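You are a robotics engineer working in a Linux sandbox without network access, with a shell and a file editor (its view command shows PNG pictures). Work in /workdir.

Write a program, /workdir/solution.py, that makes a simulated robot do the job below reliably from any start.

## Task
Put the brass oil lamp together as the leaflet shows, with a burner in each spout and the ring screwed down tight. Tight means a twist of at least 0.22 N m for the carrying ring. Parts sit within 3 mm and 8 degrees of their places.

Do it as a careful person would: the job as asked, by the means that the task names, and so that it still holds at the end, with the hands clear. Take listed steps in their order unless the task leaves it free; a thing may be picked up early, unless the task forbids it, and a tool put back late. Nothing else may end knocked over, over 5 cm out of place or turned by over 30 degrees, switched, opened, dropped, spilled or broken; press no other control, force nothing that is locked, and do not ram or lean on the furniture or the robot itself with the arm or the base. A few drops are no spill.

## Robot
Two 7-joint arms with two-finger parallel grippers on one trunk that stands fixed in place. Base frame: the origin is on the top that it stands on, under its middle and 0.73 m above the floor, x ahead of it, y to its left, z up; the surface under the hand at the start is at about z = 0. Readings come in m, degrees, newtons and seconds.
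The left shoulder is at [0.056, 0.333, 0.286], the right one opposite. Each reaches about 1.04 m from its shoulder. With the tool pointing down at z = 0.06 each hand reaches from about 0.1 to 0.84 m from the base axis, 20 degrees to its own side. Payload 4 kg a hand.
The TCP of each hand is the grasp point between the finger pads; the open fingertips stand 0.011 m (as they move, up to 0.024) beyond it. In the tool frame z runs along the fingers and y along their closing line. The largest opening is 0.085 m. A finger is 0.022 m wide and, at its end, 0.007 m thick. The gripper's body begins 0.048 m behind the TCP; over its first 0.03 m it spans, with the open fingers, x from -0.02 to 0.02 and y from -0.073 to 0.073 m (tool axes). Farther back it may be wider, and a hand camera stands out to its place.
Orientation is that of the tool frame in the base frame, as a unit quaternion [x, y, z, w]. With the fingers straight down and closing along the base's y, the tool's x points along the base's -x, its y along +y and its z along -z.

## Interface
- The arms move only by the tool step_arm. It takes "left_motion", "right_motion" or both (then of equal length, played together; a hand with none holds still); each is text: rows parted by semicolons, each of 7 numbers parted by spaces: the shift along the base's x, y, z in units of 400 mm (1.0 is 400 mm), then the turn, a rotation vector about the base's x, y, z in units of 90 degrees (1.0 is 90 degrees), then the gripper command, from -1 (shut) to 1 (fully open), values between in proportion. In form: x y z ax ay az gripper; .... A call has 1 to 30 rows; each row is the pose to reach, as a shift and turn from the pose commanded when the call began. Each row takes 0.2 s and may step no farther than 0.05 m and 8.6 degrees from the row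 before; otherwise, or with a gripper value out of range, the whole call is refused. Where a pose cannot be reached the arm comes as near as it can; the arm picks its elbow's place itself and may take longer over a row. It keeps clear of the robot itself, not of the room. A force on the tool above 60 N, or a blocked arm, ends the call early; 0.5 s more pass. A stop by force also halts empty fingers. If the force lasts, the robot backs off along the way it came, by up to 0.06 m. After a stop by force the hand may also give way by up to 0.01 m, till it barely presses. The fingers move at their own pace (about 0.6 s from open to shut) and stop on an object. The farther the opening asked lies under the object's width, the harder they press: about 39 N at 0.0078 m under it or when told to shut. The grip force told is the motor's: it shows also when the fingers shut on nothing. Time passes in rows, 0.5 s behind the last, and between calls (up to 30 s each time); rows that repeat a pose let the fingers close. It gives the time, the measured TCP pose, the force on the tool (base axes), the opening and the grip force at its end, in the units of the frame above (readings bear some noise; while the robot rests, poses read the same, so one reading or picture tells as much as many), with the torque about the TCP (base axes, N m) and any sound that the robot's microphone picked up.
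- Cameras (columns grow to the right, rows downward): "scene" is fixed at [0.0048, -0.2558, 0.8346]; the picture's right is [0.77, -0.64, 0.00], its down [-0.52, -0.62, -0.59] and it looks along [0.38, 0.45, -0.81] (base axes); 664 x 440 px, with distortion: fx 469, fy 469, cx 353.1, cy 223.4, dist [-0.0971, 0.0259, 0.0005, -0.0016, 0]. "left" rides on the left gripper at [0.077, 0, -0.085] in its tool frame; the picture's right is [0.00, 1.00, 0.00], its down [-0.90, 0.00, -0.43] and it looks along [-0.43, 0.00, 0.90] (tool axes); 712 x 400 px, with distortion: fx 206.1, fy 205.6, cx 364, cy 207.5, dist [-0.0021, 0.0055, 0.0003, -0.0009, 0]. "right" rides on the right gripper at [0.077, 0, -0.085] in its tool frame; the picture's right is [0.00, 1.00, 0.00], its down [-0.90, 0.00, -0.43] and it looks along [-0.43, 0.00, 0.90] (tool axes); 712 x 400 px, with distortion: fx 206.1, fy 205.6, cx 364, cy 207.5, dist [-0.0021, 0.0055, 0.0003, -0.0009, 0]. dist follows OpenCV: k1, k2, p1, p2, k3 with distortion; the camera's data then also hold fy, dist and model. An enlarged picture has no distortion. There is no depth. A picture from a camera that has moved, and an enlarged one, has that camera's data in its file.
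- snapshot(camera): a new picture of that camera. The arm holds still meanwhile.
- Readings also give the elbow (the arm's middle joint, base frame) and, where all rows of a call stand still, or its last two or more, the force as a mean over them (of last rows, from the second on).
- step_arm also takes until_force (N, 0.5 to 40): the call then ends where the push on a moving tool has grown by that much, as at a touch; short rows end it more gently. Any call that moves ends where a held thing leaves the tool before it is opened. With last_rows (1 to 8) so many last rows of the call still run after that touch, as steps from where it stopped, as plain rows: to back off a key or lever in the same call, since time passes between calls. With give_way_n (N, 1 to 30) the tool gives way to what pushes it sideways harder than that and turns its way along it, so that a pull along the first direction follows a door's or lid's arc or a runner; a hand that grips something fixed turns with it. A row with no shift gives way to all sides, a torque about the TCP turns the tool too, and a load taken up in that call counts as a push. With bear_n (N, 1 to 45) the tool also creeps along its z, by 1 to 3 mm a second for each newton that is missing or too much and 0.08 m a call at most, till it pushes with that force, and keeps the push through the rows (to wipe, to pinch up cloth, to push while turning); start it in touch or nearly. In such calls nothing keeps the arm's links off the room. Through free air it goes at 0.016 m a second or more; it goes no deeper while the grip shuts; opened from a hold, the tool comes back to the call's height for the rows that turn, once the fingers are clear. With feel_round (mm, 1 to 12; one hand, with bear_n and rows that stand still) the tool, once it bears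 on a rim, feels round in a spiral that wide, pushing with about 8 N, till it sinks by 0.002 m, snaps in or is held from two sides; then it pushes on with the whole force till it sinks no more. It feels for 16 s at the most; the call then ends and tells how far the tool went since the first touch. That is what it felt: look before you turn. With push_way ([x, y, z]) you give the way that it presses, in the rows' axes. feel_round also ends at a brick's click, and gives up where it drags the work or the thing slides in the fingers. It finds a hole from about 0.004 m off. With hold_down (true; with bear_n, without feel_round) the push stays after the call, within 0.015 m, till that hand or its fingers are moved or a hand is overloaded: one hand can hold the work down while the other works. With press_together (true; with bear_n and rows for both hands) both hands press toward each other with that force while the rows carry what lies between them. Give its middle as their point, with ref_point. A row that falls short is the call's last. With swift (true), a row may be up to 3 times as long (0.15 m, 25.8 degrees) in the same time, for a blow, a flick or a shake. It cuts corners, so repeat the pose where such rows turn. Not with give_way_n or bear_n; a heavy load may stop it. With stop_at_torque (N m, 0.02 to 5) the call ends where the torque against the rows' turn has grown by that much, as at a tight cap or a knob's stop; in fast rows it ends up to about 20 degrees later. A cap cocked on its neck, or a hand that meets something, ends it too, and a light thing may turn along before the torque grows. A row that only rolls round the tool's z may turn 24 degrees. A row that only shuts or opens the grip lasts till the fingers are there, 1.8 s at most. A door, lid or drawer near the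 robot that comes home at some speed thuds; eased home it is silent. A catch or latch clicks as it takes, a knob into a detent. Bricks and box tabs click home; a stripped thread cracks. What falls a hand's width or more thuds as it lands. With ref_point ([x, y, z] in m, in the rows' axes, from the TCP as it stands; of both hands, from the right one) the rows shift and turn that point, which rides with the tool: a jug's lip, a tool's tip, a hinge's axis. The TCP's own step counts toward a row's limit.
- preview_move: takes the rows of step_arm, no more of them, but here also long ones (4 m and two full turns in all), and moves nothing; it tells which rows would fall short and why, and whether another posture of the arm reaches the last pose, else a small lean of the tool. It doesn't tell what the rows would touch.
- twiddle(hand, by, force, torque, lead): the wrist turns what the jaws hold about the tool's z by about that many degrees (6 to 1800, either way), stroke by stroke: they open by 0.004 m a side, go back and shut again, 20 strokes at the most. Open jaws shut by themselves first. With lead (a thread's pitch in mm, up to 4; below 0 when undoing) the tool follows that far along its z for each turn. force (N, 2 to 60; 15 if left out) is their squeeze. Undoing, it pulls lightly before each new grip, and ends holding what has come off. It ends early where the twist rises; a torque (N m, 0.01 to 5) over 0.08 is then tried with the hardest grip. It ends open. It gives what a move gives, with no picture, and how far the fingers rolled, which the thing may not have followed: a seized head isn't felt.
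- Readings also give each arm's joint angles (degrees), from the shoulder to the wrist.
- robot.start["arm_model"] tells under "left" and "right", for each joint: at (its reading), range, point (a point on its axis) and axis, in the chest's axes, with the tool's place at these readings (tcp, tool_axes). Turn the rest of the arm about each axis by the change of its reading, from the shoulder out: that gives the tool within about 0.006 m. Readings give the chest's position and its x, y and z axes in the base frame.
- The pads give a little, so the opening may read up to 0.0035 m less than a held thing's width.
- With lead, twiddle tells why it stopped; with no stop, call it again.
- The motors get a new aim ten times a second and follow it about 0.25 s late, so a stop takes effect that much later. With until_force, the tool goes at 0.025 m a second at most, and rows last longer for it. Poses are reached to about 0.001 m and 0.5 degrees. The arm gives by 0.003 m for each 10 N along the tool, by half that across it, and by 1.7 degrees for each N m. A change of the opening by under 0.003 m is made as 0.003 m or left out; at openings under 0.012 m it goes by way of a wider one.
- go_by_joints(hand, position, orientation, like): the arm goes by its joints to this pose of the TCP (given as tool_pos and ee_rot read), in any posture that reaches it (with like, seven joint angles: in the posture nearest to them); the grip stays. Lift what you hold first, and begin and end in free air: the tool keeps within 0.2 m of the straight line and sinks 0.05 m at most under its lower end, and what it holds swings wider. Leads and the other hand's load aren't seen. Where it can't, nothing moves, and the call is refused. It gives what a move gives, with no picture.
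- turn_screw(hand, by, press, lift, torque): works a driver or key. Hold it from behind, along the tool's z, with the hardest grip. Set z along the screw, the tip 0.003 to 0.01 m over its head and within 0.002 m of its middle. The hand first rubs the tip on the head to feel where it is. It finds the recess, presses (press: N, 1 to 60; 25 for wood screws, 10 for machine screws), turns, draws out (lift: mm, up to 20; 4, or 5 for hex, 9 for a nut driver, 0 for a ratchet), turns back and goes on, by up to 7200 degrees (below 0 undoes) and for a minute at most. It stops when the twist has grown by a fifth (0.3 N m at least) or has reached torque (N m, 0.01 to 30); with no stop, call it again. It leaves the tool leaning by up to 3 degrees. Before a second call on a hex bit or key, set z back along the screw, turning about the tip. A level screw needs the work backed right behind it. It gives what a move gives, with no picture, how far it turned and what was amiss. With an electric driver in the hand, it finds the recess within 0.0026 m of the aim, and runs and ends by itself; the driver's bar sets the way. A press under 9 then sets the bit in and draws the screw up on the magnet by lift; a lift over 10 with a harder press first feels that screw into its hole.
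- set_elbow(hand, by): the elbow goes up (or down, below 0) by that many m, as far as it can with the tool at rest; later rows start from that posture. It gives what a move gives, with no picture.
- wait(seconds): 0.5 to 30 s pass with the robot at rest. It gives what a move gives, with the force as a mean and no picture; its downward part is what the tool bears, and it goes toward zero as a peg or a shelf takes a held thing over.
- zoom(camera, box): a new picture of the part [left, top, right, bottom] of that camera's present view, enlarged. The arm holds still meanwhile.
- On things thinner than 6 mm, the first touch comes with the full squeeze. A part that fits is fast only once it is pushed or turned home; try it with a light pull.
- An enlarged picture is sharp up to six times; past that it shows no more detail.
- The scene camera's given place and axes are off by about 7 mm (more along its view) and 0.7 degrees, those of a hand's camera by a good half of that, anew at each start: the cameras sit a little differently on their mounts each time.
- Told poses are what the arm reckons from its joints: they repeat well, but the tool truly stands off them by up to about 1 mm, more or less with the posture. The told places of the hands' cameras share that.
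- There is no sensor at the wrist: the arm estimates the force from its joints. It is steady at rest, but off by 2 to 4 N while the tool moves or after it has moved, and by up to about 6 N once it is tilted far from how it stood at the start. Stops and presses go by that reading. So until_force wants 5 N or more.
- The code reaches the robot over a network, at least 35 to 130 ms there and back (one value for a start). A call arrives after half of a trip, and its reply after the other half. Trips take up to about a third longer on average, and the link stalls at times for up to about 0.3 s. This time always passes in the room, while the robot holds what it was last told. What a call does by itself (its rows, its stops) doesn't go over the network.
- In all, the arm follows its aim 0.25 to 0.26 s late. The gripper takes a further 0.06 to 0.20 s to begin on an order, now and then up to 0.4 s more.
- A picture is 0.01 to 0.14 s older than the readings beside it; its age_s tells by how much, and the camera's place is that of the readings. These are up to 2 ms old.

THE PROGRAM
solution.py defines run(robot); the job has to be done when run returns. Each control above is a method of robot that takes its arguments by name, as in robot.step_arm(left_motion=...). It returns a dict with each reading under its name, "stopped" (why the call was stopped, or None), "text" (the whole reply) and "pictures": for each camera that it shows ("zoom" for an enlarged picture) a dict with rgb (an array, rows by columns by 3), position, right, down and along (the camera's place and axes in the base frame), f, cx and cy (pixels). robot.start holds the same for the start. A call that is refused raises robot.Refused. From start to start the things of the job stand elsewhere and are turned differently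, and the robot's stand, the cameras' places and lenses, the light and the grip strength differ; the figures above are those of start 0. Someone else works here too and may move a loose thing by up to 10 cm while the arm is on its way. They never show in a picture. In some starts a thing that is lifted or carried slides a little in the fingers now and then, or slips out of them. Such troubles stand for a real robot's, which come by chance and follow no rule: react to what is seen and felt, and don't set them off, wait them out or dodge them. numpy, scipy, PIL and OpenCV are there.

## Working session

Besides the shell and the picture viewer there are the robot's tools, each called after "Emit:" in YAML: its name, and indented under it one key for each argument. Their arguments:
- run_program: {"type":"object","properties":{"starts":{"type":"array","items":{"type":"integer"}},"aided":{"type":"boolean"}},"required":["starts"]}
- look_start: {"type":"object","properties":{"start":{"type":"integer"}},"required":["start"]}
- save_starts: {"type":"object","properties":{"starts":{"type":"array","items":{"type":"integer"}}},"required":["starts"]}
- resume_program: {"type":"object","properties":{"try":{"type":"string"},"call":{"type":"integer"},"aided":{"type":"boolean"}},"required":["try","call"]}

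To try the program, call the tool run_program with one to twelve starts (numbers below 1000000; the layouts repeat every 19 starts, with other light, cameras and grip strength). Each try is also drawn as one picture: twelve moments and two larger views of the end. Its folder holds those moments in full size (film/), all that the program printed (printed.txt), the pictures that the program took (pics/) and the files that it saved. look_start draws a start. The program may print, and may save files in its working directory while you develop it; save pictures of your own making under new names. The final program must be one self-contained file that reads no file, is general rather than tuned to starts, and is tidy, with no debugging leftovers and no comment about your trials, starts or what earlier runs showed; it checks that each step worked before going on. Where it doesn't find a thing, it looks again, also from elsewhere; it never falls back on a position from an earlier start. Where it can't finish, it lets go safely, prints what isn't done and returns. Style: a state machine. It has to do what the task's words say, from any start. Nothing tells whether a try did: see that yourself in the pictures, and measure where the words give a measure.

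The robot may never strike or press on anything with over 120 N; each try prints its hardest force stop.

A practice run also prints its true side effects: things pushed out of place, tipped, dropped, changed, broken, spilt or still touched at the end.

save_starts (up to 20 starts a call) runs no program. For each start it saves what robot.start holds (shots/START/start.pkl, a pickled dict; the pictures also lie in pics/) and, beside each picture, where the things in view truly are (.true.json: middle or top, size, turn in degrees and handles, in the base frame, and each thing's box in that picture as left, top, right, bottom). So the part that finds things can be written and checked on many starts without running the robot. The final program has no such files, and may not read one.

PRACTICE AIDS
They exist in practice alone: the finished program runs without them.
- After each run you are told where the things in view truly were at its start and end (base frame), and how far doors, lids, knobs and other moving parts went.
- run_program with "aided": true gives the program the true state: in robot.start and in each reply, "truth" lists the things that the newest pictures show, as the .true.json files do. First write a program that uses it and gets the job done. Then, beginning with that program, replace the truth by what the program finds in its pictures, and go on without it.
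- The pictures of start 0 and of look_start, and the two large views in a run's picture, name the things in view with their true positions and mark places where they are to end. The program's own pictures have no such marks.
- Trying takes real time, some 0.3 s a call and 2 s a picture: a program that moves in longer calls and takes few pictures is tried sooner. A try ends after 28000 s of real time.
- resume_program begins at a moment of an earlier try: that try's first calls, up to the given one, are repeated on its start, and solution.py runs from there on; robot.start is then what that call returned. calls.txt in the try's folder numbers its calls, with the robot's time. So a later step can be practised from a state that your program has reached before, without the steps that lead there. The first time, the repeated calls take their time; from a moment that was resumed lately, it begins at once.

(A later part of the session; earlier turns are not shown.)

```bash
cd /workdir; cat > tab.py <<'E'
import json,pickle,sys
for s in map(int,sys.argv[1:]):
    d=pickle.load(open(f'shots/{s}/start.pkl','rb'))
    print('== start',s,'L',d['left_tool_pos'],d['left_ee_rot'],'R',d['right_tool_pos'],d['right_ee_rot'],'chest',d['chest position'],'scene',d['pictures']['scene']['position'], d['pictures']['scene']['f'],d['pictures']['left']['f'])
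    seen={}
    for c in ['scene','left','right']:
        for t in json.load(open(f'shots/{s}/pics/000_{c}.true.json'))['things']:
            k=(t['name'],tuple(t['centre']))
            seen.setdefault(k,[t,''])[1]+=c[0]
    for k,(t,c) in seen.items():
        print('  %-14s'%t['name'],t['centre'],t['size'],t['yaw'],t['tilt'],t['foot_top_z'],c,{a:b for a,b in t.items() if a not in('name','centre','size','yaw','tilt','foot_top_z','box')} or '')
E
python3 tab.py $(seq 0 18)
```

```text
== start 0 L [0.4278, 0.3349, 0.3439] [0.001, 1.0, 0.0, 0.001] R [0.3713, -0.0572, 0.3263] [0.0, 1.0, -0.001, 0.001] chest [0.0, 0.0002, 0.2858] scene [ 0.0048 -0.2558  0.8346] 469.0 206.1
  lamp foot      [0.395, 0.141, 0.111] [0.124, 0.124, 0.222] -68.0 0 [0.0, 0.222] slr 
  lamp font      [0.315, 0.383, 0.039] [0.152, 0.152, 0.046] -50.0 0 [0.016, 0.062] slr 
  wick burner    [0.387, 0.028, 0.017] [0.016, 0.016, 0.034] -94.0 0 [0.0, 0.034] slr 
  wick burner    [0.167, -0.033, 0.017] [0.016, 0.016, 0.034] 49.0 0 [0.0, 0.034] slr 
  wick burner    [0.34, -0.008, 0.023] [0.016, 0.016, 0.034] -90.0 0 [0.006, 0.04] slr 
  wick burner    [0.34, -0.06, 0.023] [0.016, 0.016, 0.034] -90.0 0 [0.006, 0.04] slr 
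  font dome      [0.503, 0.41, 0.036] [0.044, 0.044, 0.04] 105.0 0 [0.016, 0.056] slr 
  shade holder   [0.395, -0.09, 0.04] [0.13, 0.048, 0.048] 93.0 0 [0.016, 0.064] slr 
  carrying ring  [0.301, -0.157, 0.013] [0.044, 0.021, 0.063] 84.0 85 [-0.009, 0.035] slr 
  burner board   [0.385, -0.06, 0.013] [0.16, 0.25, 0.026] -90.0 0 [0.0, 0.026] slr 
  pegged board   [0.385, 0.36, 0.013] [0.16, 0.25, 0.026] -90.0 0 [0.0, 0.026] slr 
  lamp leaflet   [0.606, 0.15, 0.133] [0.42, 0.193, 0.265] -90.0 0 [0.0, 0.265] slr 
== start 1 L [0.5381, -0.0765, 0.2852] [0.001, 1.0, -0.001, 0.0] R [0.3725, -0.503, 0.3573] [0.0, 1.0, 0.001, -0.001] chest [0.0, 0.0001, 0.2857] scene [ 0.0419 -0.8659  0.6499] 494.8 206.1
  lamp foot      [0.355, -0.141, 0.111] [0.124, 0.124, 0.222] -131.0 0 [0.0, 0.222] slr 
  lamp font      [0.352, 0.16, 0.025] [0.152, 0.152, 0.046] -166.0 8 [-0.011, 0.061] slr 
  wick burner    [0.285, -0.308, 0.023] [0.016, 0.016, 0.034] -90.0 0 [0.006, 0.04] slr 
  wick burner    [0.167, -0.327, 0.017] [0.016, 0.016, 0.034] 121.0 0 [0.0, 0.034] slr 
  wick burner    [0.34, -0.308, 0.023] [0.016, 0.016, 0.034] -90.0 0 [0.006, 0.04] slr 
  wick burner    [0.34, -0.36, 0.023] [0.016, 0.016, 0.034] -90.0 0 [0.006, 0.04] slr 
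  font dome      [0.479, 0.161, 0.028] [0.044, 0.044, 0.04] 121.0 28 [-0.004, 0.059] slr 
  shade holder   [0.373, -0.491, 0.024] [0.13, 0.048, 0.048] 162.0 0 [0.0, 0.048] slr 
  carrying ring  [0.441, -0.341, 0.024] [0.044, 0.021, 0.063] 129.0 98 [0.01, 0.039] slr 
  lamp leaflet   [0.606, -0.15, 0.133] [0.42, 0.193, 0.265] -90.0 0 [0.0, 0.265] slr 
  pegged board   [0.385, 0.06, 0.013] [0.16, 0.25, 0.026] -90.0 0 [0.0, 0.026] slr 
  burner board   [0.385, -0.36, 0.013] [0.16, 0.25, 0.026] -90.0 0 [0.0, 0.026] slr 
== start 2 L [0.5356, 0.092, 0.274] [0.0, 1.0, 0.0, 0.0] R [0.4525, -0.3596, 0.2852] [0.001, 1.0, -0.001, 0.001] chest [0.0001, -0.0001, 0.2857] scene [-0.1284  0.3683  0.75  ] 537.4 206.1
  lamp foot      [0.348, -0.068, 0.111] [0.124, 0.124, 0.222] -5.0 0 [0.0, 0.222] slr 
  lamp font      [0.288, 0.137, 0.039] [0.152, 0.152, 0.046] 75.0 0 [0.016, 0.062] slr 
  wick burner    [0.283, -0.15, 0.008] [0.016, 0.016, 0.034] -180.0 90 [-0.002, 0.017] slr 
  wick burner    [0.19, -0.251, 0.017] [0.016, 0.016, 0.034] 168.0 0 [0.0, 0.034] slr 
  wick burner    [0.356, -0.152, 0.008] [0.016, 0.016, 0.034] 2.0 90 [-0.002, 0.017] slr 
  wick burner    [0.309, -0.393, 0.017] [0.016, 0.016, 0.034] -163.0 0 [0.0, 0.034] slr 
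  font dome      [0.427, 0.192, 0.036] [0.044, 0.044, 0.04] 150.0 0 [0.016, 0.056] slr 
  shade holder   [0.434, -0.334, 0.04] [0.13, 0.048, 0.048] -103.0 0 [0.016, 0.064] slr 
  carrying ring  [0.312, -0.233, 0.024] [0.044, 0.021, 0.063] 25.0 98 [0.01, 0.039] slr 
  lamp leaflet   [0.604, -0.042, 0.133] [0.42, 0.193, 0.265] -89.0 0 [0.0, 0.265] slr 
  burner board   [0.387, -0.257, 0.013] [0.16, 0.25, 0.026] -89.0 0 [0.0, 0.026] slr 
  pegged board   [0.378, 0.163, 0.013] [0.16, 0.25, 0.026] -89.0 0 [0.0, 0.026] slr 
== start 3 L [0.4343, 0.327, 0.2768] [-0.001, 1.0, -0.001, 0.001] R [0.4502, -0.0921, 0.2878] [0.001, 1.0, 0.0, 0.0] chest [0.0001, -0.0001, 0.2858] scene [ 0.0091 -0.1372  0.9875] 477.5 206.1
  lamp foot      [0.337, 0.121, 0.111] [0.124, 0.124, 0.222] -79.0 0 [0.0, 0.222] slr 
  lamp font      [0.249, 0.415, 0.025] [0.152, 0.152, 0.046] -160.0 7 [-0.01, 0.06] slr 
  wick burner    [0.335, -0.001, 0.008] [0.016, 0.016, 0.034] -178.0 90 [-0.002, 0.017] slr 
  wick burner    [0.171, -0.128, 0.017] [0.016, 0.016, 0.034] -118.0 0 [0.0, 0.034] slr 
  wick burner    [0.213, 0.008, 0.008] [0.016, 0.016, 0.034] 11.0 90 [-0.002, 0.017] slr 
  wick burner    [0.29, -0.11, 0.023] [0.016, 0.016, 0.034] -90.0 0 [0.006, 0.04] slr 
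  font dome      [0.453, 0.447, 0.016] [0.044, 0.044, 0.04] -154.0 106 [-0.017, 0.049] slr 
  shade holder   [0.372, -0.147, 0.04] [0.13, 0.048, 0.048] 59.0 0 [0.016, 0.064] slr 
  carrying ring  [0.283, -0.203, 0.017] [0.044, 0.021, 0.063] -168.0 77 [-0.001, 0.035] slr 
  pegged board   [0.335, 0.31, 0.013] [0.16, 0.25, 0.026] -90.0 0 [0.0, 0.026] slr 
  lamp leaflet   [0.556, 0.1, 0.133] [0.42, 0.193, 0.265] -90.0 0 [0.0, 0.265] slr 
  burner board   [0.335, -0.11, 0.013] [0.16, 0.25, 0.026] -90.0 0 [0.0, 0.026] slr 
== start 4 L [0.484, 0.2478, 0.2624] [0.0, 1.0, 0.0, 0.001] R [0.5354, -0.092, 0.2615] [0.0, 1.0, 0.0, 0.0] chest [-0.0001, -0.0001, 0.2859] scene [-0.1903 -0.378   0.8335] 550.5 206.1
  lamp foot      [0.312, 0.102, 0.111] [0.124, 0.124, 0.222] -128.0 0 [0.0, 0.222] slr 
  lamp font      [0.25, 0.383, 0.039] [0.152, 0.152, 0.046] 117.0 0 [0.016, 0.062] slr 
  wick burner    [0.204, -0.022, 0.017] [0.016, 0.016, 0.034] 11.0 0 [0.0, 0.034] slr 
  wick burner    [0.106, -0.075, 0.017] [0.016, 0.016, 0.034] 173.0 0 [0.0, 0.034] slr 
  wick burner    [0.29, -0.058, 0.023] [0.016, 0.016, 0.034] -90.0 0 [0.006, 0.04] slr 
  wick burner    [0.319, -0.256, 0.017] [0.016, 0.016, 0.034] -53.0 0 [0.0, 0.034] slr 
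  font dome      [0.42, 0.31, 0.036] [0.044, 0.044, 0.04] -90.0 0 [0.016, 0.056] slr 
  shade holder   [0.417, -0.231, 0.021] [0.13, 0.048, 0.048] -6.0 67 [-0.011, 0.053] slr 
  carrying ring  [0.285, -0.178, 0.024] [0.044, 0.021, 0.063] 151.0 96 [0.01, 0.038] slr 
  lamp leaflet   [0.556, 0.1, 0.133] [0.42, 0.193, 0.265] -90.0 0 [0.0, 0.265] slr 
  pegged board   [0.335, 0.31, 0.013] [0.16, 0.25, 0.026] -90.0 0 [0.0, 0.026] slr 
  burner board   [0.335, -0.11, 0.013] [0.16, 0.25, 0.026] -90.0 0 [0.0, 0.026] slr 
== start 5 L [0.538, 0.3229, 0.2728] [-0.001, 1.0, 0.0, 0.001] R [0.4503, -0.0897, 0.2725] [-0.002, 1.0, 0.0, -0.001] chest [-0.0, 0.0001, 0.2858] scene [-0.1306 -0.353   0.8105] 497.2 206.1
  lamp foot      [0.32, 0.096, 0.111] [0.124, 0.124, 0.222] 17.0 0 [0.0, 0.222] slr 
  lamp font      [0.248, 0.384, 0.039] [0.152, 0.152, 0.046] 106.0 0 [0.016, 0.062] slr 
  wick burner    [0.201, -0.048, 0.017] [0.016, 0.016, 0.034] 178.0 0 [0.0, 0.034] slr 
  wick burner    [0.125, -0.111, 0.017] [0.016, 0.016, 0.034] 176.0 0 [0.0, 0.034] slr 
  wick burner    [0.298, -0.022, 0.017] [0.016, 0.016, 0.034] 92.0 0 [0.0, 0.034] slr 
  wick burner    [0.29, -0.11, 0.023] [0.016, 0.016, 0.034] -90.0 0 [0.006, 0.04] slr 
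  font dome      [0.387, 0.368, 0.036] [0.044, 0.044, 0.04] -32.0 0 [0.016, 0.056] slr 
  shade holder   [0.363, -0.183, 0.04] [0.13, 0.048, 0.048] -107.0 0 [0.016, 0.064] slr 
  carrying ring  [0.284, -0.218, 0.008] [0.044, 0.021, 0.063] -73.0 98 [-0.006, 0.023] slr 
  lamp leaflet   [0.556, 0.1, 0.133] [0.42, 0.193, 0.265] -90.0 0 [0.0, 0.265] slr 
  burner board   [0.335, -0.11, 0.013] [0.16, 0.25, 0.026] -90.0 0 [0.0, 0.026] slr 
  pegged board   [0.335, 0.31, 0.013] [0.16, 0.25, 0.026] -90.0 0 [0.0, 0.026] slr 
== start 6 L [0.464, 0.4405, 0.3237] [0.0, 1.0, 0.0, 0.0] R [0.3738, -0.0373, 0.344] [0.0, 1.0, 0.0, -0.001] chest [-0.0001, 0.0001, 0.2856] scene [-0.0236 -0.3158  0.8128] 461.0 206.1
  lamp foot      [0.378, 0.158, 0.111] [0.124, 0.124, 0.222] 112.0 0 [0.0, 0.222] slr 
  lamp font      [0.368, 0.395, 0.039] [0.152, 0.152, 0.046] -166.0 0 [0.016, 0.062] slr 
  wick burner    [0.28, 0.028, 0.017] [0.016, 0.016, 0.034] 25.0 0 [0.0, 0.034] slr 
  wick burner    [0.224, -0.098, 0.017] [0.016, 0.016, 0.034] -157.0 0 [0.0, 0.034] slr 
  wick burner    [0.336, 0.051, 0.008] [0.016, 0.016, 0.034] 177.0 90 [-0.003, 0.019] slr 
  wick burner    [0.34, -0.06, 0.023] [0.016, 0.016, 0.034] -90.0 0 [0.006, 0.04] slr 
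  font dome      [0.529, 0.427, 0.028] [0.044, 0.044, 0.04] 58.0 29 [-0.004, 0.06] slr 
  shade holder   [0.322, -0.177, 0.024] [0.13, 0.048, 0.048] -178.0 0 [0.0, 0.048] slr 
  carrying ring  [0.389, -0.062, 0.024] [0.044, 0.021, 0.063] -154.0 98 [0.01, 0.039] slr 
  pegged board   [0.385, 0.36, 0.013] [0.16, 0.25, 0.026] -90.0 0 [0.0, 0.026] slr 
  burner board   [0.385, -0.06, 0.013] [0.16, 0.25, 0.026] -90.0 0 [0.0, 0.026] slr 
  lamp leaflet   [0.606, 0.15, 0.133] [0.42, 0.193, 0.265] -90.0 0 [0.0, 0.265] slr 
== start 7 L [0.4601, -0.0052, 0.3649] [0.0, 1.0, 0.0, 0.0] R [0.3854, -0.5177, 0.3264] [0.0, 1.0, -0.001, 0.0] chest [0.0002, 0.0001, 0.286] scene [ 0.1022 -0.8874  0.6567] 478.9 206.1
  lamp foot      [0.36, -0.168, 0.111] [0.124, 0.124, 0.222] -168.0 0 [0.0, 0.222] slr 
  lamp font      [0.271, 0.069, 0.039] [0.152, 0.152, 0.046] -7.0 0 [0.016, 0.062] slr 
  wick burner    [0.285, -0.308, 0.023] [0.016, 0.016, 0.034] -90.0 0 [0.006, 0.04] slr 
  wick burner    [0.136, -0.363, 0.017] [0.016, 0.016, 0.034] -3.0 0 [0.0, 0.034] slr 
  wick burner    [0.379, -0.272, 0.017] [0.016, 0.016, 0.034] 32.0 0 [0.0, 0.034] slr 
  wick burner    [0.308, -0.497, 0.017] [0.016, 0.016, 0.034] 72.0 0 [0.0, 0.034] slr 
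  font dome      [0.565, 0.145, 0.016] [0.044, 0.044, 0.04] -71.0 106 [-0.017, 0.049] slr 
  shade holder   [0.429, -0.432, 0.04] [0.13, 0.048, 0.048] 138.0 0 [0.016, 0.064] slr 
  carrying ring  [0.309, -0.375, 0.024] [0.044, 0.021, 0.063] -88.0 98 [0.01, 0.039] slr 
  lamp leaflet   [0.606, -0.15, 0.133] [0.42, 0.193, 0.265] -90.0 0 [0.0, 0.265] slr 
  burner board   [0.385, -0.36, 0.013] [0.16, 0.25, 0.026] -90.0 0 [0.0, 0.026] slr 
  pegged board   [0.385, 0.06, 0.013] [0.16, 0.25, 0.026] -90.0 0 [0.0, 0.026] slr 
== start 8 L [0.4562, -0.0629, 0.365] [0.0, 1.0, 0.001, 0.001] R [0.4919, -0.4829, 0.2761] [0.0, 1.0, 0.0, 0.0] chest [-0.0, -0.0001, 0.2858] scene [-0.0153 -0.8887  0.6701] 530.0 206.1
  lamp foot      [0.379, -0.13, 0.111] [0.124, 0.124, 0.222] 112.0 0 [0.0, 0.222] slr 
  lamp font      [0.296, 0.099, 0.039] [0.152, 0.152, 0.046] -127.0 0 [0.016, 0.062] slr 
  wick burner    [0.285, -0.308, 0.023] [0.016, 0.016, 0.034] -90.0 0 [0.006, 0.04] slr 
  wick burner    [0.173, -0.368, 0.017] [0.016, 0.016, 0.034] 58.0 0 [0.0, 0.034] slr 
  wick burner    [0.281, -0.259, 0.008] [0.016, 0.016, 0.034] 1.0 90 [-0.002, 0.017] slr 
  wick burner    [0.343, -0.524, 0.017] [0.016, 0.016, 0.034] 140.0 0 [0.0, 0.034] slr 
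  font dome      [0.502, 0.118, 0.036] [0.044, 0.044, 0.04] -119.0 0 [0.016, 0.056] slr 
  shade holder   [0.486, -0.472, 0.022] [0.13, 0.048, 0.048] -133.0 77 [-0.006, 0.051] slr 
  carrying ring  [0.309, -0.364, 0.024] [0.044, 0.021, 0.063] 111.0 98 [0.01, 0.039] slr 
  burner board   [0.385, -0.36, 0.013] [0.16, 0.25, 0.026] -90.0 0 [0.0, 0.026] slr 
  lamp leaflet   [0.606, -0.15, 0.133] [0.42, 0.193, 0.265] -90.0 0 [0.0, 0.265] slr 
  pegged board   [0.385, 0.06, 0.013] [0.16, 0.25, 0.026] -90.0 0 [0.0, 0.026] slr 
== start 9 L [0.3769, 0.2631, 0.3317] [0.0, 1.0, 0.0, 0.0] R [0.4404, -0.1326, 0.2879] [0.0, 1.0, 0.0, 0.001] chest [-0.0001, -0.0001, 0.2859] scene [-0.2194 -0.3572  0.8306] 563.5 206.1
  lamp foot      [0.319, 0.1, 0.111] [0.124, 0.124, 0.222] -60.0 0 [0.0, 0.222] slr 
  lamp font      [0.269, 0.377, 0.039] [0.152, 0.152, 0.046] 125.0 0 [0.016, 0.062] slr 
  wick burner    [0.231, -0.058, 0.023] [0.016, 0.016, 0.034] -90.0 0 [0.006, 0.04] slr 
  wick burner    [0.15, -0.06, 0.017] [0.016, 0.016, 0.034] -65.0 0 [0.0, 0.034] slr 
  wick burner    [0.312, 0.018, 0.008] [0.016, 0.016, 0.034] -14.0 90 [-0.002, 0.017] slr 
  wick burner    [0.321, -0.255, 0.017] [0.016, 0.016, 0.034] 173.0 0 [0.0, 0.034] slr 
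  font dome      [0.416, 0.31, 0.036] [0.044, 0.044, 0.04] -90.0 0 [0.016, 0.056] slr 
  shade holder   [0.418, -0.205, 0.031] [0.13, 0.048, 0.048] 38.0 7 [-0.001, 0.062] slr 
  carrying ring  [0.374, -0.105, 0.024] [0.044, 0.021, 0.063] -151.0 98 [0.01, 0.039] slr 
  burner board   [0.331, -0.11, 0.013] [0.16, 0.25, 0.026] -90.0 0 [0.0, 0.026] slr 
  lamp leaflet   [0.552, 0.1, 0.133] [0.42, 0.193, 0.265] -90.0 0 [0.0, 0.265] slr 
  pegged board   [0.33, 0.31, 0.013] [0.16, 0.25, 0.026] -90.0 0 [0.0, 0.026] slr 
== start 10 L [0.5403, 0.0566, 0.2857] [0.0, 1.0, 0.0, 0.0] R [0.4221, -0.3419, 0.328] [-0.001, 1.0, 0.0, 0.001] chest [-0.0, 0.0, 0.2858] scene [-0.1765  0.5122  1.1653] 563.5 206.1
  lamp foot      [0.405, -0.082, 0.111] [0.124, 0.124, 0.222] -88.0 0 [0.0, 0.222] slr 
  lamp font      [0.322, 0.132, 0.039] [0.152, 0.152, 0.046] -32.0 0 [0.016, 0.062] slr 
  wick burner    [0.285, -0.208, 0.023] [0.016, 0.016, 0.034] -90.0 0 [0.006, 0.04] slr 
  wick burner    [0.18, -0.307, 0.017] [0.016, 0.016, 0.034] 128.0 0 [0.0, 0.034] slr 
  wick burner    [0.235, -0.185, 0.008] [0.016, 0.016, 0.034] -89.0 90 [-0.002, 0.017] slr 
  wick burner    [0.34, -0.26, 0.023] [0.016, 0.016, 0.034] -90.0 0 [0.006, 0.04] slr 
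  font dome      [0.521, 0.256, 0.028] [0.044, 0.044, 0.04] -180.0 31 [-0.004, 0.06] slr 
  shade holder   [0.445, -0.26, 0.04] [0.13, 0.048, 0.048] -90.0 0 [0.016, 0.064] slr 
  carrying ring  [0.361, -0.349, 0.015] [0.044, 0.021, 0.063] -106.0 82 [-0.011, 0.04] slr 
  lamp leaflet   [0.606, -0.05, 0.133] [0.42, 0.193, 0.265] -90.0 0 [0.0, 0.265] slr 
  burner board   [0.385, -0.26, 0.013] [0.16, 0.25, 0.026] -90.0 0 [0.0, 0.026] slr 
  pegged board   [0.385, 0.16, 0.013] [0.16, 0.25, 0.026] -90.0 0 [0.0, 0.026] slr 
== start 11 L [0.4614, 0.2871, 0.3451] [0.0, 1.0, -0.001, 0.001] R [0.3729, -0.051, 0.3185] [0.0, 1.0, 0.001, -0.001] chest [-0.0, -0.0, 0.2859] scene [-0.166  -0.4096  0.7508] 530.8 206.1
  lamp foot      [0.404, 0.143, 0.111] [0.124, 0.124, 0.222] -20.0 0 [0.0, 0.222] slr 
  lamp font      [0.297, 0.419, 0.039] [0.152, 0.152, 0.046] 71.0 0 [0.016, 0.062] slr 
  wick burner    [0.251, 0.021, 0.017] [0.016, 0.016, 0.034] 139.0 0 [0.0, 0.034] slr 
  wick burner    [0.185, -0.024, 0.017] [0.016, 0.016, 0.034] -45.0 0 [0.0, 0.034] slr 
  wick burner    [0.32, 0.062, 0.008] [0.016, 0.016, 0.034] -171.0 90 [-0.002, 0.017] slr 
  wick burner    [0.3, -0.201, 0.017] [0.016, 0.016, 0.034] 51.0 0 [0.0, 0.034] slr 
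  font dome      [0.45, 0.319, 0.036] [0.044, 0.044, 0.04] -23.0 0 [0.016, 0.056] slr 
  shade holder   [0.405, -0.035, 0.04] [0.13, 0.048, 0.048] 79.0 0 [0.016, 0.064] slr 
  carrying ring  [0.435, -0.171, 0.008] [0.044, 0.021, 0.063] -149.0 98 [-0.006, 0.023] slr 
  burner board   [0.385, -0.06, 0.013] [0.16, 0.25, 0.026] -90.0 0 [0.0, 0.026] slr 
  lamp leaflet   [0.606, 0.15, 0.133] [0.42, 0.193, 0.265] -90.0 0 [0.0, 0.265] slr 
  pegged board   [0.385, 0.36, 0.013] [0.16, 0.25, 0.026] -90.0 0 [0.0, 0.026] slr 
== start 12 L [0.4627, 0.2852, 0.2649] [0.0, 1.0, 0.0, 0.0] R [0.4418, -0.1261, 0.3018] [0.0, 1.0, -0.001, 0.0] chest [-0.0, -0.0001, 0.2858] scene [-0.01    0.5043  0.8982] 472.3 206.1
  lamp foot      [0.397, 0.125, 0.111] [0.124, 0.124, 0.222] 12.0 0 [0.0, 0.222] slr 
  lamp font      [0.337, 0.358, 0.039] [0.152, 0.152, 0.046] 108.0 0 [0.016, 0.062] slr 
  wick burner    [0.293, 0.002, 0.008] [0.016, 0.016, 0.034] 12.0 90 [-0.003, 0.019] slr 
  wick burner    [0.205, -0.174, 0.017] [0.016, 0.016, 0.034] 19.0 0 [0.0, 0.034] slr 
  wick burner    [0.34, -0.058, 0.023] [0.016, 0.016, 0.034] -90.0 0 [0.006, 0.04] slr 
  wick burner    [0.34, -0.11, 0.023] [0.016, 0.016, 0.034] -90.0 0 [0.006, 0.04] slr 
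  font dome      [0.47, 0.31, 0.036] [0.044, 0.044, 0.04] -90.0 0 [0.016, 0.056] slr 
  shade holder   [0.419, -0.212, 0.029] [0.13, 0.048, 0.048] -28.0 25 [-0.011, 0.069] slr 
  carrying ring  [0.305, -0.248, 0.008] [0.044, 0.021, 0.063] -40.0 98 [-0.006, 0.023] slr 
  pegged board   [0.385, 0.31, 0.013] [0.16, 0.25, 0.026] -90.0 0 [0.0, 0.026] slr 
  lamp leaflet   [0.606, 0.1, 0.133] [0.42, 0.193, 0.265] -90.0 0 [0.0, 0.265] slr 
  burner board   [0.385, -0.11, 0.013] [0.16, 0.25, 0.026] -90.0 0 [0.0, 0.026] slr 
== start 13 L [0.4175, 0.3483, 0.3228] [0.0, 1.0, 0.0, 0.001] R [0.3668, -0.083, 0.3364] [0.0, 1.0, 0.0, 0.0] chest [-0.0, 0.0001, 0.2858] scene [-0.0654 -0.3193  0.8345] 472.8 206.1
  lamp foot      [0.396, 0.146, 0.111] [0.124, 0.124, 0.222] -40.0 0 [0.0, 0.222] slr 
  lamp font      [0.296, 0.385, 0.039] [0.152, 0.152, 0.046] -28.0 0 [0.016, 0.062] slr 
  wick burner    [0.285, -0.008, 0.023] [0.016, 0.016, 0.034] -90.0 0 [0.006, 0.04] slr 
  wick burner    [0.17, -0.117, 0.017] [0.016, 0.016, 0.034] -65.0 0 [0.0, 0.034] slr 
  wick burner    [0.431, 0.028, 0.017] [0.016, 0.016, 0.034] 91.0 0 [0.0, 0.034] slr 
  wick burner    [0.309, -0.173, 0.017] [0.016, 0.016, 0.034] -93.0 0 [0.0, 0.034] slr 
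  font dome      [0.456, 0.396, 0.036] [0.044, 0.044, 0.04] 31.0 0 [0.016, 0.056] slr 
  shade holder   [0.422, -0.109, 0.04] [0.13, 0.048, 0.048] 8.0 0 [0.016, 0.064] slr 
  carrying ring  [0.359, -0.183, 0.008] [0.044, 0.021, 0.063] -137.0 98 [-0.006, 0.023] slr 
  pegged board   [0.385, 0.36, 0.013] [0.16, 0.25, 0.026] -90.0 0 [0.0, 0.026] slr 
  burner board   [0.385, -0.06, 0.013] [0.16, 0.25, 0.026] -90.0 0 [0.0, 0.026] slr 
  lamp leaflet   [0.606, 0.15, 0.133] [0.42, 0.193, 0.265] -90.0 0 [0.0, 0.265] slr 
== start 14 L [0.4598, 0.018, 0.366] [0.0, 1.0, 0.0, 0.001] R [0.3649, -0.4993, 0.3408] [0.0, 1.0, 0.0, 0.0] chest [-0.0001, -0.0002, 0.286] scene [-0.1436  0.2603  0.8892] 441.9 206.1
  lamp foot      [0.318, -0.09, 0.111] [0.124, 0.124, 0.222] 108.0 0 [0.0, 0.222] slr 
  lamp font      [0.25, 0.15, 0.039] [0.152, 0.152, 0.046] -118.0 0 [0.016, 0.062] slr 
  wick burner    [0.235, -0.258, 0.023] [0.016, 0.016, 0.034] -90.0 0 [0.006, 0.04] slr 
  wick burner    [0.179, -0.308, 0.017] [0.016, 0.016, 0.034] 28.0 0 [0.0, 0.034] slr 
  wick burner    [0.29, -0.258, 0.023] [0.016, 0.016, 0.034] -90.0 0 [0.006, 0.04] slr 
  wick burner    [0.29, -0.31, 0.023] [0.016, 0.016, 0.034] -90.0 0 [0.006, 0.04] slr 
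  font dome      [0.436, 0.21, 0.028] [0.044, 0.044, 0.04] 175.0 28 [-0.001, 0.057] slr 
  shade holder   [0.395, -0.31, 0.04] [0.13, 0.048, 0.048] -90.0 0 [0.016, 0.064] slr 
  carrying ring  [0.269, -0.418, 0.012] [0.044, 0.021, 0.063] -130.0 86 [-0.009, 0.033] slr 
  lamp leaflet   [0.556, -0.1, 0.133] [0.42, 0.193, 0.265] -90.0 0 [0.0, 0.265] slr 
  burner board   [0.335, -0.31, 0.013] [0.16, 0.25, 0.026] -90.0 0 [0.0, 0.026] slr 
  pegged board   [0.335, 0.11, 0.013] [0.16, 0.25, 0.026] -90.0 0 [0.0, 0.026] slr 
== start 15 L [0.4595, -0.0206, 0.3655] [0.0, 1.0, 0.0, 0.0] R [0.3922, -0.4291, 0.3163] [0.001, 1.0, 0.0, 0.001] chest [0.0, 0.0001, 0.2859] scene [-0.1455 -0.7628  0.6943] 517.8 206.1
  lamp foot      [0.392, -0.122, 0.111] [0.124, 0.124, 0.222] 9.0 0 [0.0, 0.222] slr 
  lamp font      [0.301, 0.109, 0.039] [0.152, 0.152, 0.046] -160.0 0 [0.016, 0.062] slr 
  wick burner    [0.285, -0.308, 0.023] [0.016, 0.016, 0.034] -90.0 0 [0.006, 0.04] slr 
  wick burner    [0.247, -0.383, 0.017] [0.016, 0.016, 0.034] -140.0 0 [0.0, 0.034] slr 
  wick burner    [0.371, -0.238, 0.008] [0.016, 0.016, 0.034] 177.0 90 [-0.002, 0.017] slr 
  wick burner    [0.297, -0.502, 0.017] [0.016, 0.016, 0.034] -26.0 0 [0.0, 0.034] slr 
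  font dome      [0.447, 0.2, 0.016] [0.044, 0.044, 0.04] 36.0 106 [-0.017, 0.049] slr 
  shade holder   [0.435, -0.456, 0.031] [0.13, 0.048, 0.048] 38.0 7 [-0.001, 0.063] slr 
  carrying ring  [0.345, -0.353, 0.024] [0.044, 0.021, 0.063] -156.0 98 [0.01, 0.039] slr 
  burner board   [0.385, -0.36, 0.013] [0.16, 0.25, 0.026] -90.0 0 [0.0, 0.026] slr 
  lamp leaflet   [0.606, -0.15, 0.133] [0.42, 0.193, 0.265] -90.0 0 [0.0, 0.265] slr 
  pegged board   [0.385, 0.06, 0.013] [0.16, 0.25, 0.026] -90.0 0 [0.0, 0.026] slr 
== start 16 L [0.4593, -0.0188, 0.3654] [0.0, 1.0, 0.0, 0.0] R [0.4065, -0.4297, 0.3176] [0.0, 1.0, -0.001, 0.001] chest [0.0001, -0.0, 0.2858] scene [-0.14    0.3755  0.7081] 438.9 206.1
  lamp foot      [0.329, -0.112, 0.111] [0.124, 0.124, 0.222] 14.0 0 [0.0, 0.222] slr 
  lamp font      [0.241, 0.092, 0.039] [0.152, 0.152, 0.046] -139.0 0 [0.016, 0.062] slr 
  wick burner    [0.33, -0.22, 0.017] [0.016, 0.016, 0.034] 129.0 0 [0.0, 0.034] slr 
  wick burner    [0.152, -0.261, 0.017] [0.016, 0.016, 0.034] -28.0 0 [0.0, 0.034] slr 
  wick burner    [0.29, -0.258, 0.023] [0.016, 0.016, 0.034] -90.0 0 [0.006, 0.04] slr 
  wick burner    [0.287, -0.469, 0.017] [0.016, 0.016, 0.034] 66.0 0 [0.0, 0.034] slr 
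  font dome      [0.4, 0.141, 0.036] [0.044, 0.044, 0.04] 52.0 0 [0.016, 0.056] slr 
  shade holder   [0.371, -0.329, 0.04] [0.13, 0.048, 0.048] 51.0 0 [0.016, 0.064] slr 
  carrying ring  [0.265, -0.36, 0.047] [0.044, 0.021, 0.063] 0.0 0 [0.016, 0.079] slr 
  lamp leaflet   [0.556, -0.1, 0.133] [0.42, 0.193, 0.265] -90.0 0 [0.0, 0.265] slr 
  burner board   [0.335, -0.31, 0.013] [0.16, 0.25, 0.026] -90.0 0 [0.0, 0.026] slr 
  pegged board   [0.335, 0.11, 0.013] [0.16, 0.25, 0.026] -90.0 0 [0.0, 0.026] slr 
== start 17 L [0.4595, 0.0322, 0.3653] [-0.001, 1.0, -0.001, 0.0] R [0.5093, -0.3962, 0.2859] [0.0, 1.0, 0.0, 0.001] chest [0.0001, 0.0001, 0.2858] scene [ 0.0657 -0.7951  0.6282] 499.4 206.1
  lamp foot      [0.392, -0.071, 0.111] [0.124, 0.124, 0.222] 17.0 0 [0.0, 0.222] slr 
  lamp font      [0.334, 0.188, 0.039] [0.152, 0.152, 0.046] -88.0 0 [0.016, 0.062] slr 
  wick burner    [0.216, -0.193, 0.008] [0.016, 0.016, 0.034] 90.0 90 [-0.003, 0.019] slr 
  wick burner    [0.198, -0.314, 0.017] [0.016, 0.016, 0.034] 152.0 0 [0.0, 0.034] slr 
  wick burner    [0.341, -0.211, 0.023] [0.016, 0.016, 0.034] -89.0 0 [0.006, 0.04] slr 
  wick burner    [0.35, -0.363, 0.017] [0.016, 0.016, 0.034] -149.0 0 [0.0, 0.034] slr 
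  font dome      [0.486, 0.224, 0.036] [0.044, 0.044, 0.04] -22.0 0 [0.016, 0.056] slr 
  shade holder   [0.409, -0.365, 0.031] [0.13, 0.048, 0.048] 82.0 7 [-0.001, 0.063] slr 
  carrying ring  [0.298, -0.367, 0.008] [0.044, 0.021, 0.063] -84.0 98 [-0.006, 0.023] slr 
  lamp leaflet   [0.604, -0.048, 0.133] [0.42, 0.193, 0.265] -89.0 0 [0.0, 0.265] slr 
  burner board   [0.386, -0.262, 0.013] [0.16, 0.25, 0.026] -89.0 0 [0.0, 0.026] slr 
  pegged board   [0.378, 0.158, 0.013] [0.16, 0.25, 0.026] -89.0 0 [0.0, 0.026] slr 
== start 18 L [0.4563, -0.059, 0.3656] [0.001, 1.0, -0.001, 0.0] R [0.4403, -0.4731, 0.2864] [0.0, 1.0, 0.0, 0.0] chest [-0.0, -0.0001, 0.2856] scene [ 0.0234 -0.8371  0.6406] 487.7 206.1
  lamp foot      [0.296, -0.132, 0.111] [0.124, 0.124, 0.222] 100.0 0 [0.0, 0.222] slr 
  lamp font      [0.246, 0.105, 0.039] [0.152, 0.152, 0.046] -53.0 0 [0.016, 0.062] slr 
  wick burner    [0.235, -0.258, 0.023] [0.016, 0.016, 0.034] -90.0 0 [0.006, 0.04] slr 
  wick burner    [0.124, -0.28, 0.017] [0.016, 0.016, 0.034] -157.0 0 [0.0, 0.034] slr 
  wick burner    [0.29, -0.258, 0.023] [0.016, 0.016, 0.034] -90.0 0 [0.006, 0.04] slr 
  wick burner    [0.279, -0.461, 0.017] [0.016, 0.016, 0.034] -106.0 0 [0.0, 0.034] slr 
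  font dome      [0.43, 0.184, 0.036] [0.044, 0.044, 0.04] -112.0 0 [0.016, 0.056] slr 
  shade holder   [0.344, -0.375, 0.04] [0.13, 0.048, 0.048] -176.0 0 [0.016, 0.064] slr 
  carrying ring  [0.291, -0.307, 0.024] [0.044, 0.021, 0.063] -172.0 98 [0.01, 0.039] slr 
  lamp leaflet   [0.556, -0.1, 0.133] [0.42, 0.193, 0.265] -90.0 0 [0.0, 0.265] slr 
  burner board   [0.335, -0.31, 0.013] [0.16, 0.25, 0.026] -90.0 0 [0.0, 0.026] slr 
  pegged board   [0.335, 0.11, 0.013] [0.16, 0.25, 0.026] -90.0 0 [0.0, 0.026] slr 
```

```bash
cd /workdir; cat > solution.py <<'E'
import numpy as np
from PIL import Image
def run(robot):
    print(dir(robot))
    def z(cam,box,name):
        r=robot.zoom(camera=cam,box=box)
        p=r['pictures']['zoom']
        print(name,{k:(v if k!='rgb' else v.shape) for k,v in p.items()}, r['text'])
        Image.fromarray(p['rgb']).save(name+'.png')
    z('left',[60,185,390,370],'leaf_l')
    z('left',[330,30,450,130],'font')
    z('left',[370,165,430,210],'dome')
    z('left',[160,90,310,170],'foot')
    z('right',[290,80,430,200],'bb')
    z('scene',[350,40,540,280],'leaf_s')
E
```

```text
(no output)
```

Emit:
run_program:
  starts: [0]

```text
start 0: the program ran to its end; ended at 1 s after 6 calls; force stops 0; side effects: none; picture: runs/002_start0/film.png
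truly, at the start (base frame, m): lamp foot middle [0.395, 0.141, 0.111], turned -68.0 degrees; lamp font middle [0.315, 0.383, 0.039], turned -50.0 degrees; wick burner middle [0.387, 0.028, 0.017], turned -94.0 degrees; wick burner middle [0.167, -0.033, 0.017], turned 49.0 degrees; wick burner middle [0.34, -0.008, 0.023], turned -90.0 degrees; wick burner middle [0.34, -0.06, 0.023], turned -90.0 degrees; font dome middle [0.503, 0.41, 0.036], turned 105.0 degrees; shade holder middle [0.395, -0.09, 0.04], turned 93.0 degrees; carrying ring middle [0.301, -0.157, 0.013], turned 84.0 degrees; burner board middle [0.385, -0.06, 0.013], turned -90.0 degrees; pegged board middle [0.385, 0.36, 0.013], turned -90.0 degrees; lamp leaflet middle [0.606, 0.15, 0.133], turned -90.0 degrees
truly, at the end (base frame, m): lamp foot middle [0.395, 0.141, 0.111], turned -68.0 degrees; lamp font middle [0.315, 0.383, 0.039], turned -50.0 degrees; wick burner middle [0.387, 0.028, 0.017], turned -94.0 degrees; wick burner middle [0.167, -0.033, 0.017], turned 49.0 degrees; wick burner middle [0.34, -0.008, 0.023], turned -90.0 degrees; wick burner middle [0.34, -0.06, 0.023], turned -90.0 degrees; font dome middle [0.503, 0.41, 0.036], turned 105.0 degrees; shade holder middle [0.395, -0.09, 0.04], turned 93.0 degrees; carrying ring middle [0.301, -0.157, 0.013], turned 84.0 degrees; burner board middle [0.385, -0.06, 0.013], turned -90.0 degrees; pegged board middle [0.385, 0.36, 0.013], turned -90.0 degrees; lamp leaflet middle [0.606, 0.15, 0.133], turned -90.0 degrees
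['Refused', '__class__', '__copy__', '__deepcopy__', '__delattr__', '__dict__', '__dir__', '__doc__', '__eq__', '__firstlineno__', '__format__', '__ge__', '__getattr__', '__getattribute__', '__getstate__', '__gt__', '__hash__', '__init__', '__init_subclass__', '__le__', '__lt__', '__module__', '__ne__', '__new__', '__reduce__', '__reduce_ex__', '__repr__', '__setattr__', '__sizeof__', '__static_attributes__', '__str__', '__subclasshook__', '__weakref__', '_answer', '_n', 'start']
leaf_l {'position': array([0.3512, 0.3348, 0.4292]), 'right': array([ 0.0018,  1.    , -0.0027]), 'down': array([ 9.023e-01, -5.000e-04,  4.311e-01]), 'along': array([ 0.4311, -0.0033, -0.9023]), 'f': 442.6, 'cx': 646.8, 'cy': 48.3, 'age_s': 0.026, 'rgb': (398, 712, 3)} 2.15 times; it has an f, cx and cy of its own
font {'position': array([0.3512, 0.3348, 0.4292]), 'right': array([ 0.0016,  1.    , -0.0026]), 'down': array([ 9.023e-01, -4.000e-04,  4.311e-01]), 'along': array([ 0.4311, -0.0031, -0.9023]), 'f': 818.6, 'cx': 252.1, 'cy': 706.3, 'age_s': 0.032, 'rgb': (398, 712, 3)} 3.97 times; it has an f, cx and cy of its own
dome {'position': array([0.3512, 0.3348, 0.4293]), 'right': array([ 0.0014,  1.    , -0.0025]), 'down': array([ 9.022e-01, -2.000e-04,  4.312e-01]), 'along': array([ 0.4312, -0.0029, -0.9022]), 'f': 1816.2, 'cx': 38.1, 'cy': 375.5, 'age_s': 0.024, 'rgb': (398, 712, 3)} 8.81 times; it has an f, cx and cy of its own
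foot {'position': array([0.3512, 0.3348, 0.4293]), 'right': array([ 0.0013,  1.    , -0.0024]), 'down': array([ 9.022e-01, -2.000e-04,  4.312e-01]), 'along': array([ 0.4312, -0.0028, -0.9022]), 'f': 985.8, 'cx': 969.8, 'cy': 569.9, 'age_s': 0.027, 'rgb': (398, 712, 3)} 4.78 times; it has an f, cx and cy of its own
bb {'position': array([ 0.2951, -0.0575,  0.4119]), 'right': array([-1.0e-04,  1.0e+00, -2.6e-03]), 'down': array([0.9018, 0.0012, 0.432 ]), 'along': array([ 0.4321, -0.0022, -0.9018]), 'f': 680.6, 'cx': 368.9, 'cy': 422.5, 'age_s': 0.017, 'rgb': (398, 712, 3)} 3.30 times; it has an f, cx and cy of its own
leaf_s {'position': array([ 0.0048, -0.2558,  0.8346]), 'right': array([ 0.7672, -0.6414,  0.    ]), 'down': array([-0.5181, -0.6198, -0.5893]), 'along': array([ 0.378 ,  0.4522, -0.8079]), 'f': 836.5, 'cx': 162.3, 'cy': 337.7, 'age_s': 0.049, 'rgb': (441, 664, 3)} 1.78 times; it has an f, cx and cy of its own
```

```bash
cd /workdir; ls -R runs; cat runs/002_start0/calls.txt; python3 -c "
from PIL import Image
im=Image.open('runs/002_start0/leaf_l.png').rotate(180); im=im.resize((im.width*2,im.height*2),Image.LANCZOS); im.save('/tmp/a.png')
ims=[Image.open('runs/002_start0/%s.png'%n) for n in ['font','dome','foot','bb']]
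W=Image.new('RGB',(1424,796))
for i,m in enumerate(ims): W.paste(m,(712*(i%2),398*(i//2)))
W.save('/tmp/b.png')
"
```

```text
runs:
002_start0

runs/002_start0:
bb.png
calls.txt
dome.png
film
film.png
font.png
foot.png
leaf_l.png
leaf_s.png
pics
printed.txt
solution.py

runs/002_start0/film:
00_0s.png
01_0s.png
02_0s.png
03_0s.png
04_0s.png
05_0s.png
06_1s.png
07_1s.png
08_1s.png
09_1s.png
10_1s.png
11_1s.png

runs/002_start0/pics:
000_left.json
000_left.png
000_right.json
000_right.png
000_scene.json
000_scene.png
001_zoom.json
001_zoom.png
002_zoom.json
002_zoom.png
003_zoom.json
003_zoom.png
004_zoom.json
004_zoom.png
005_zoom.json
005_zoom.png
006_zoom.json
006_zoom.png
1 0.1 s zoom
2 0.3 s zoom
3 0.6 s zoom
4 0.8 s zoom
5 1.1 s zoom
6 1.3 s zoom
```

View /tmp/a.png

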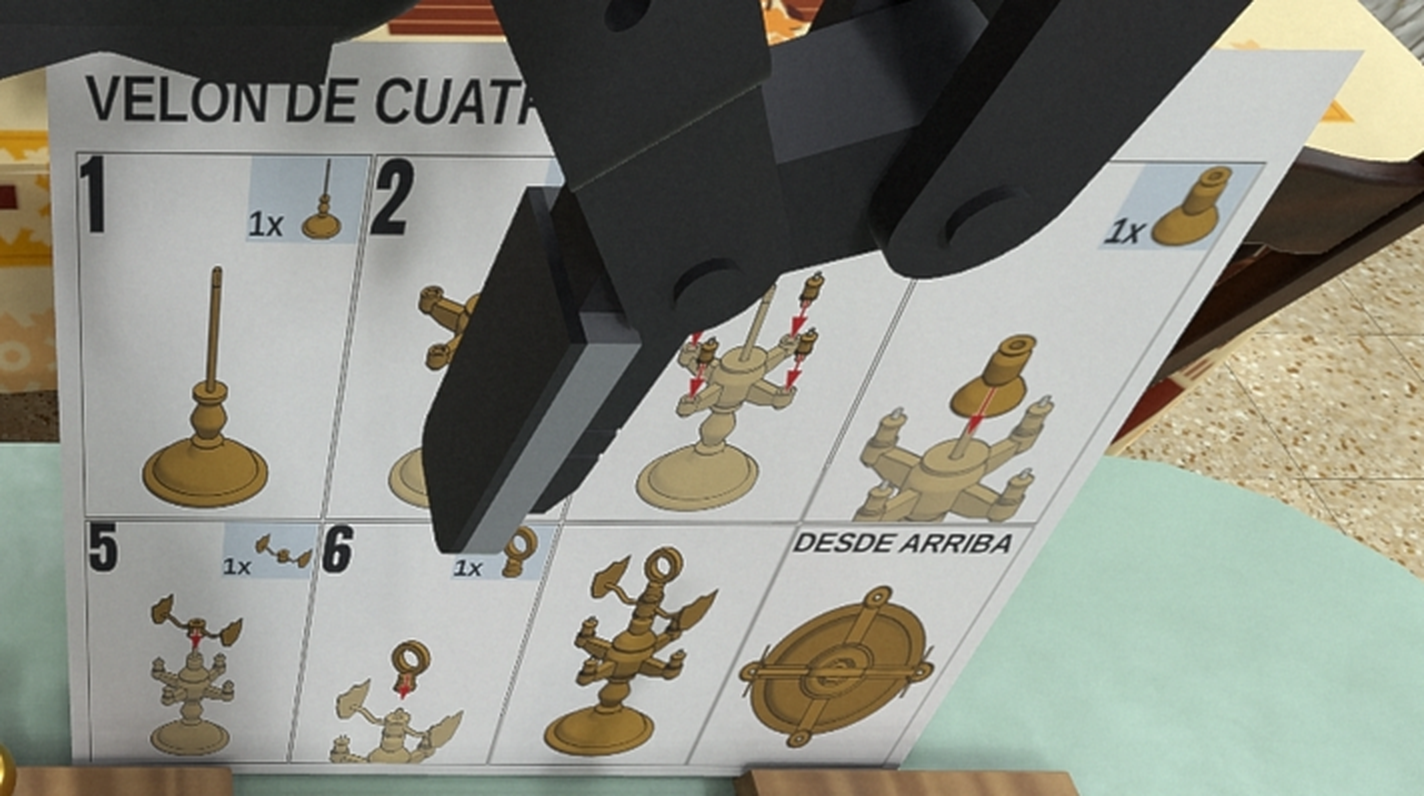

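View /tmp/b.png

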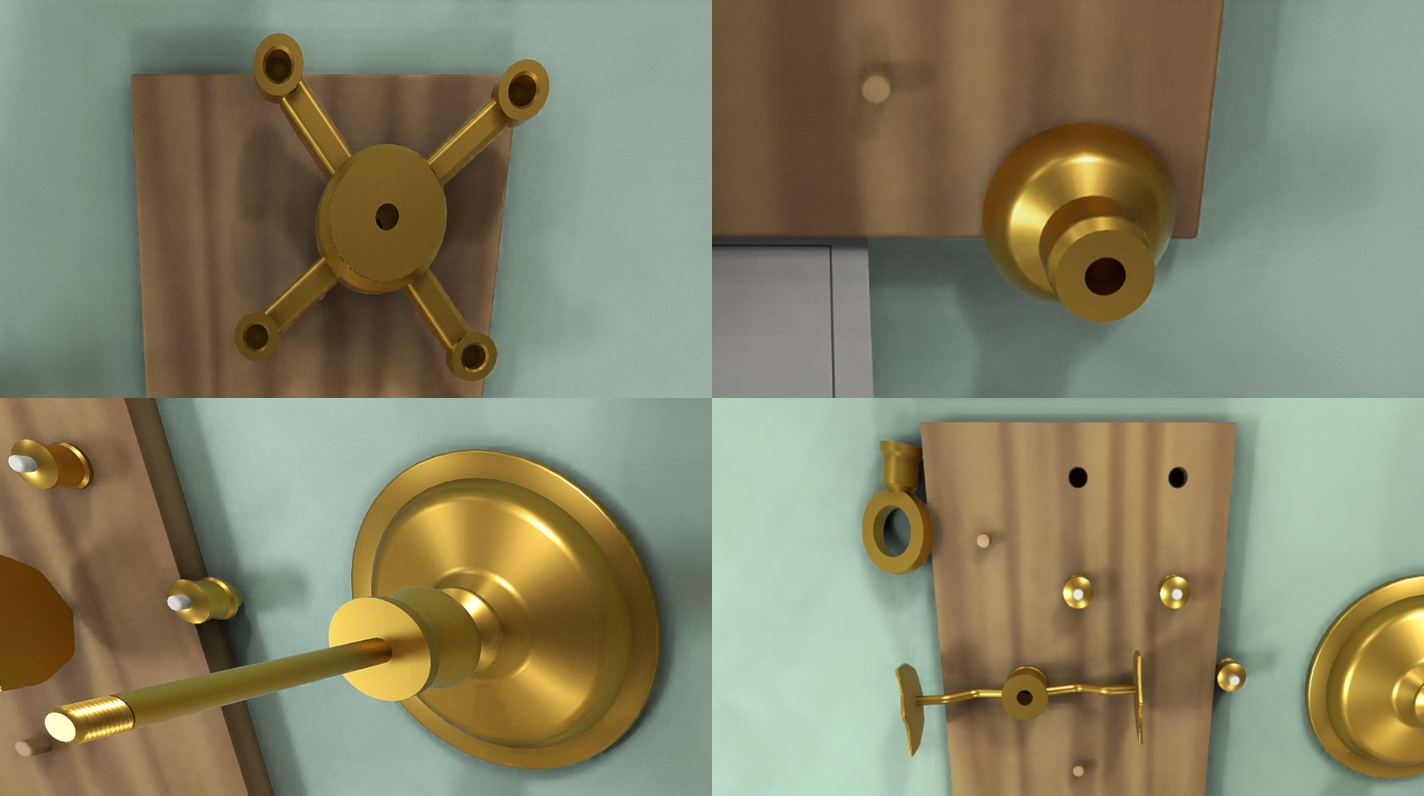

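View /workdir/runs/002_start0/film.png

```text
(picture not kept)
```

```bash
cd /workdir; cat > mont.py <<'E'
import pickle,sys
from PIL import Image,ImageDraw
def mont(ims,cols,out,labels=None):
    w=max(i.width for i in ims);h=max(i.height for i in ims)
    rows=(len(ims)+cols-1)//cols
    W=Image.new('RGB',(w*cols,h*rows))
    for i,m in enumerate(ims):
        W.paste(m,(w*(i%cols),h*(i//cols)))
        if labels: ImageDraw.Draw(W).text((w*(i%cols)+4,h*(i//cols)+4),str(labels[i]),fill=(255,255,0))
    W.save(out)
if __name__=='__main__':
    cam=sys.argv[1]; ss=list(map(int,sys.argv[3:]))
    ims=[Image.fromarray(pickle.load(open(f'shots/{s}/start.pkl','rb'))['pictures'][cam]['rgb']) for s in ss]
    mont(ims,3,sys.argv[2],ss)
E
python3 mont.py scene /tmp/a.png 1 2 3 4 5 6 7 8 9; python3 mont.py scene /tmp/b.png 10 11 12 13 14 15 16 17 18;python3 mont.py right /tmp/c.png 1 2 3 4 5 6 7 8 9;python3 mont.py left /tmp/d.png 10 11 12 13 14 15 16 17 18
```

```text
(no output)
```

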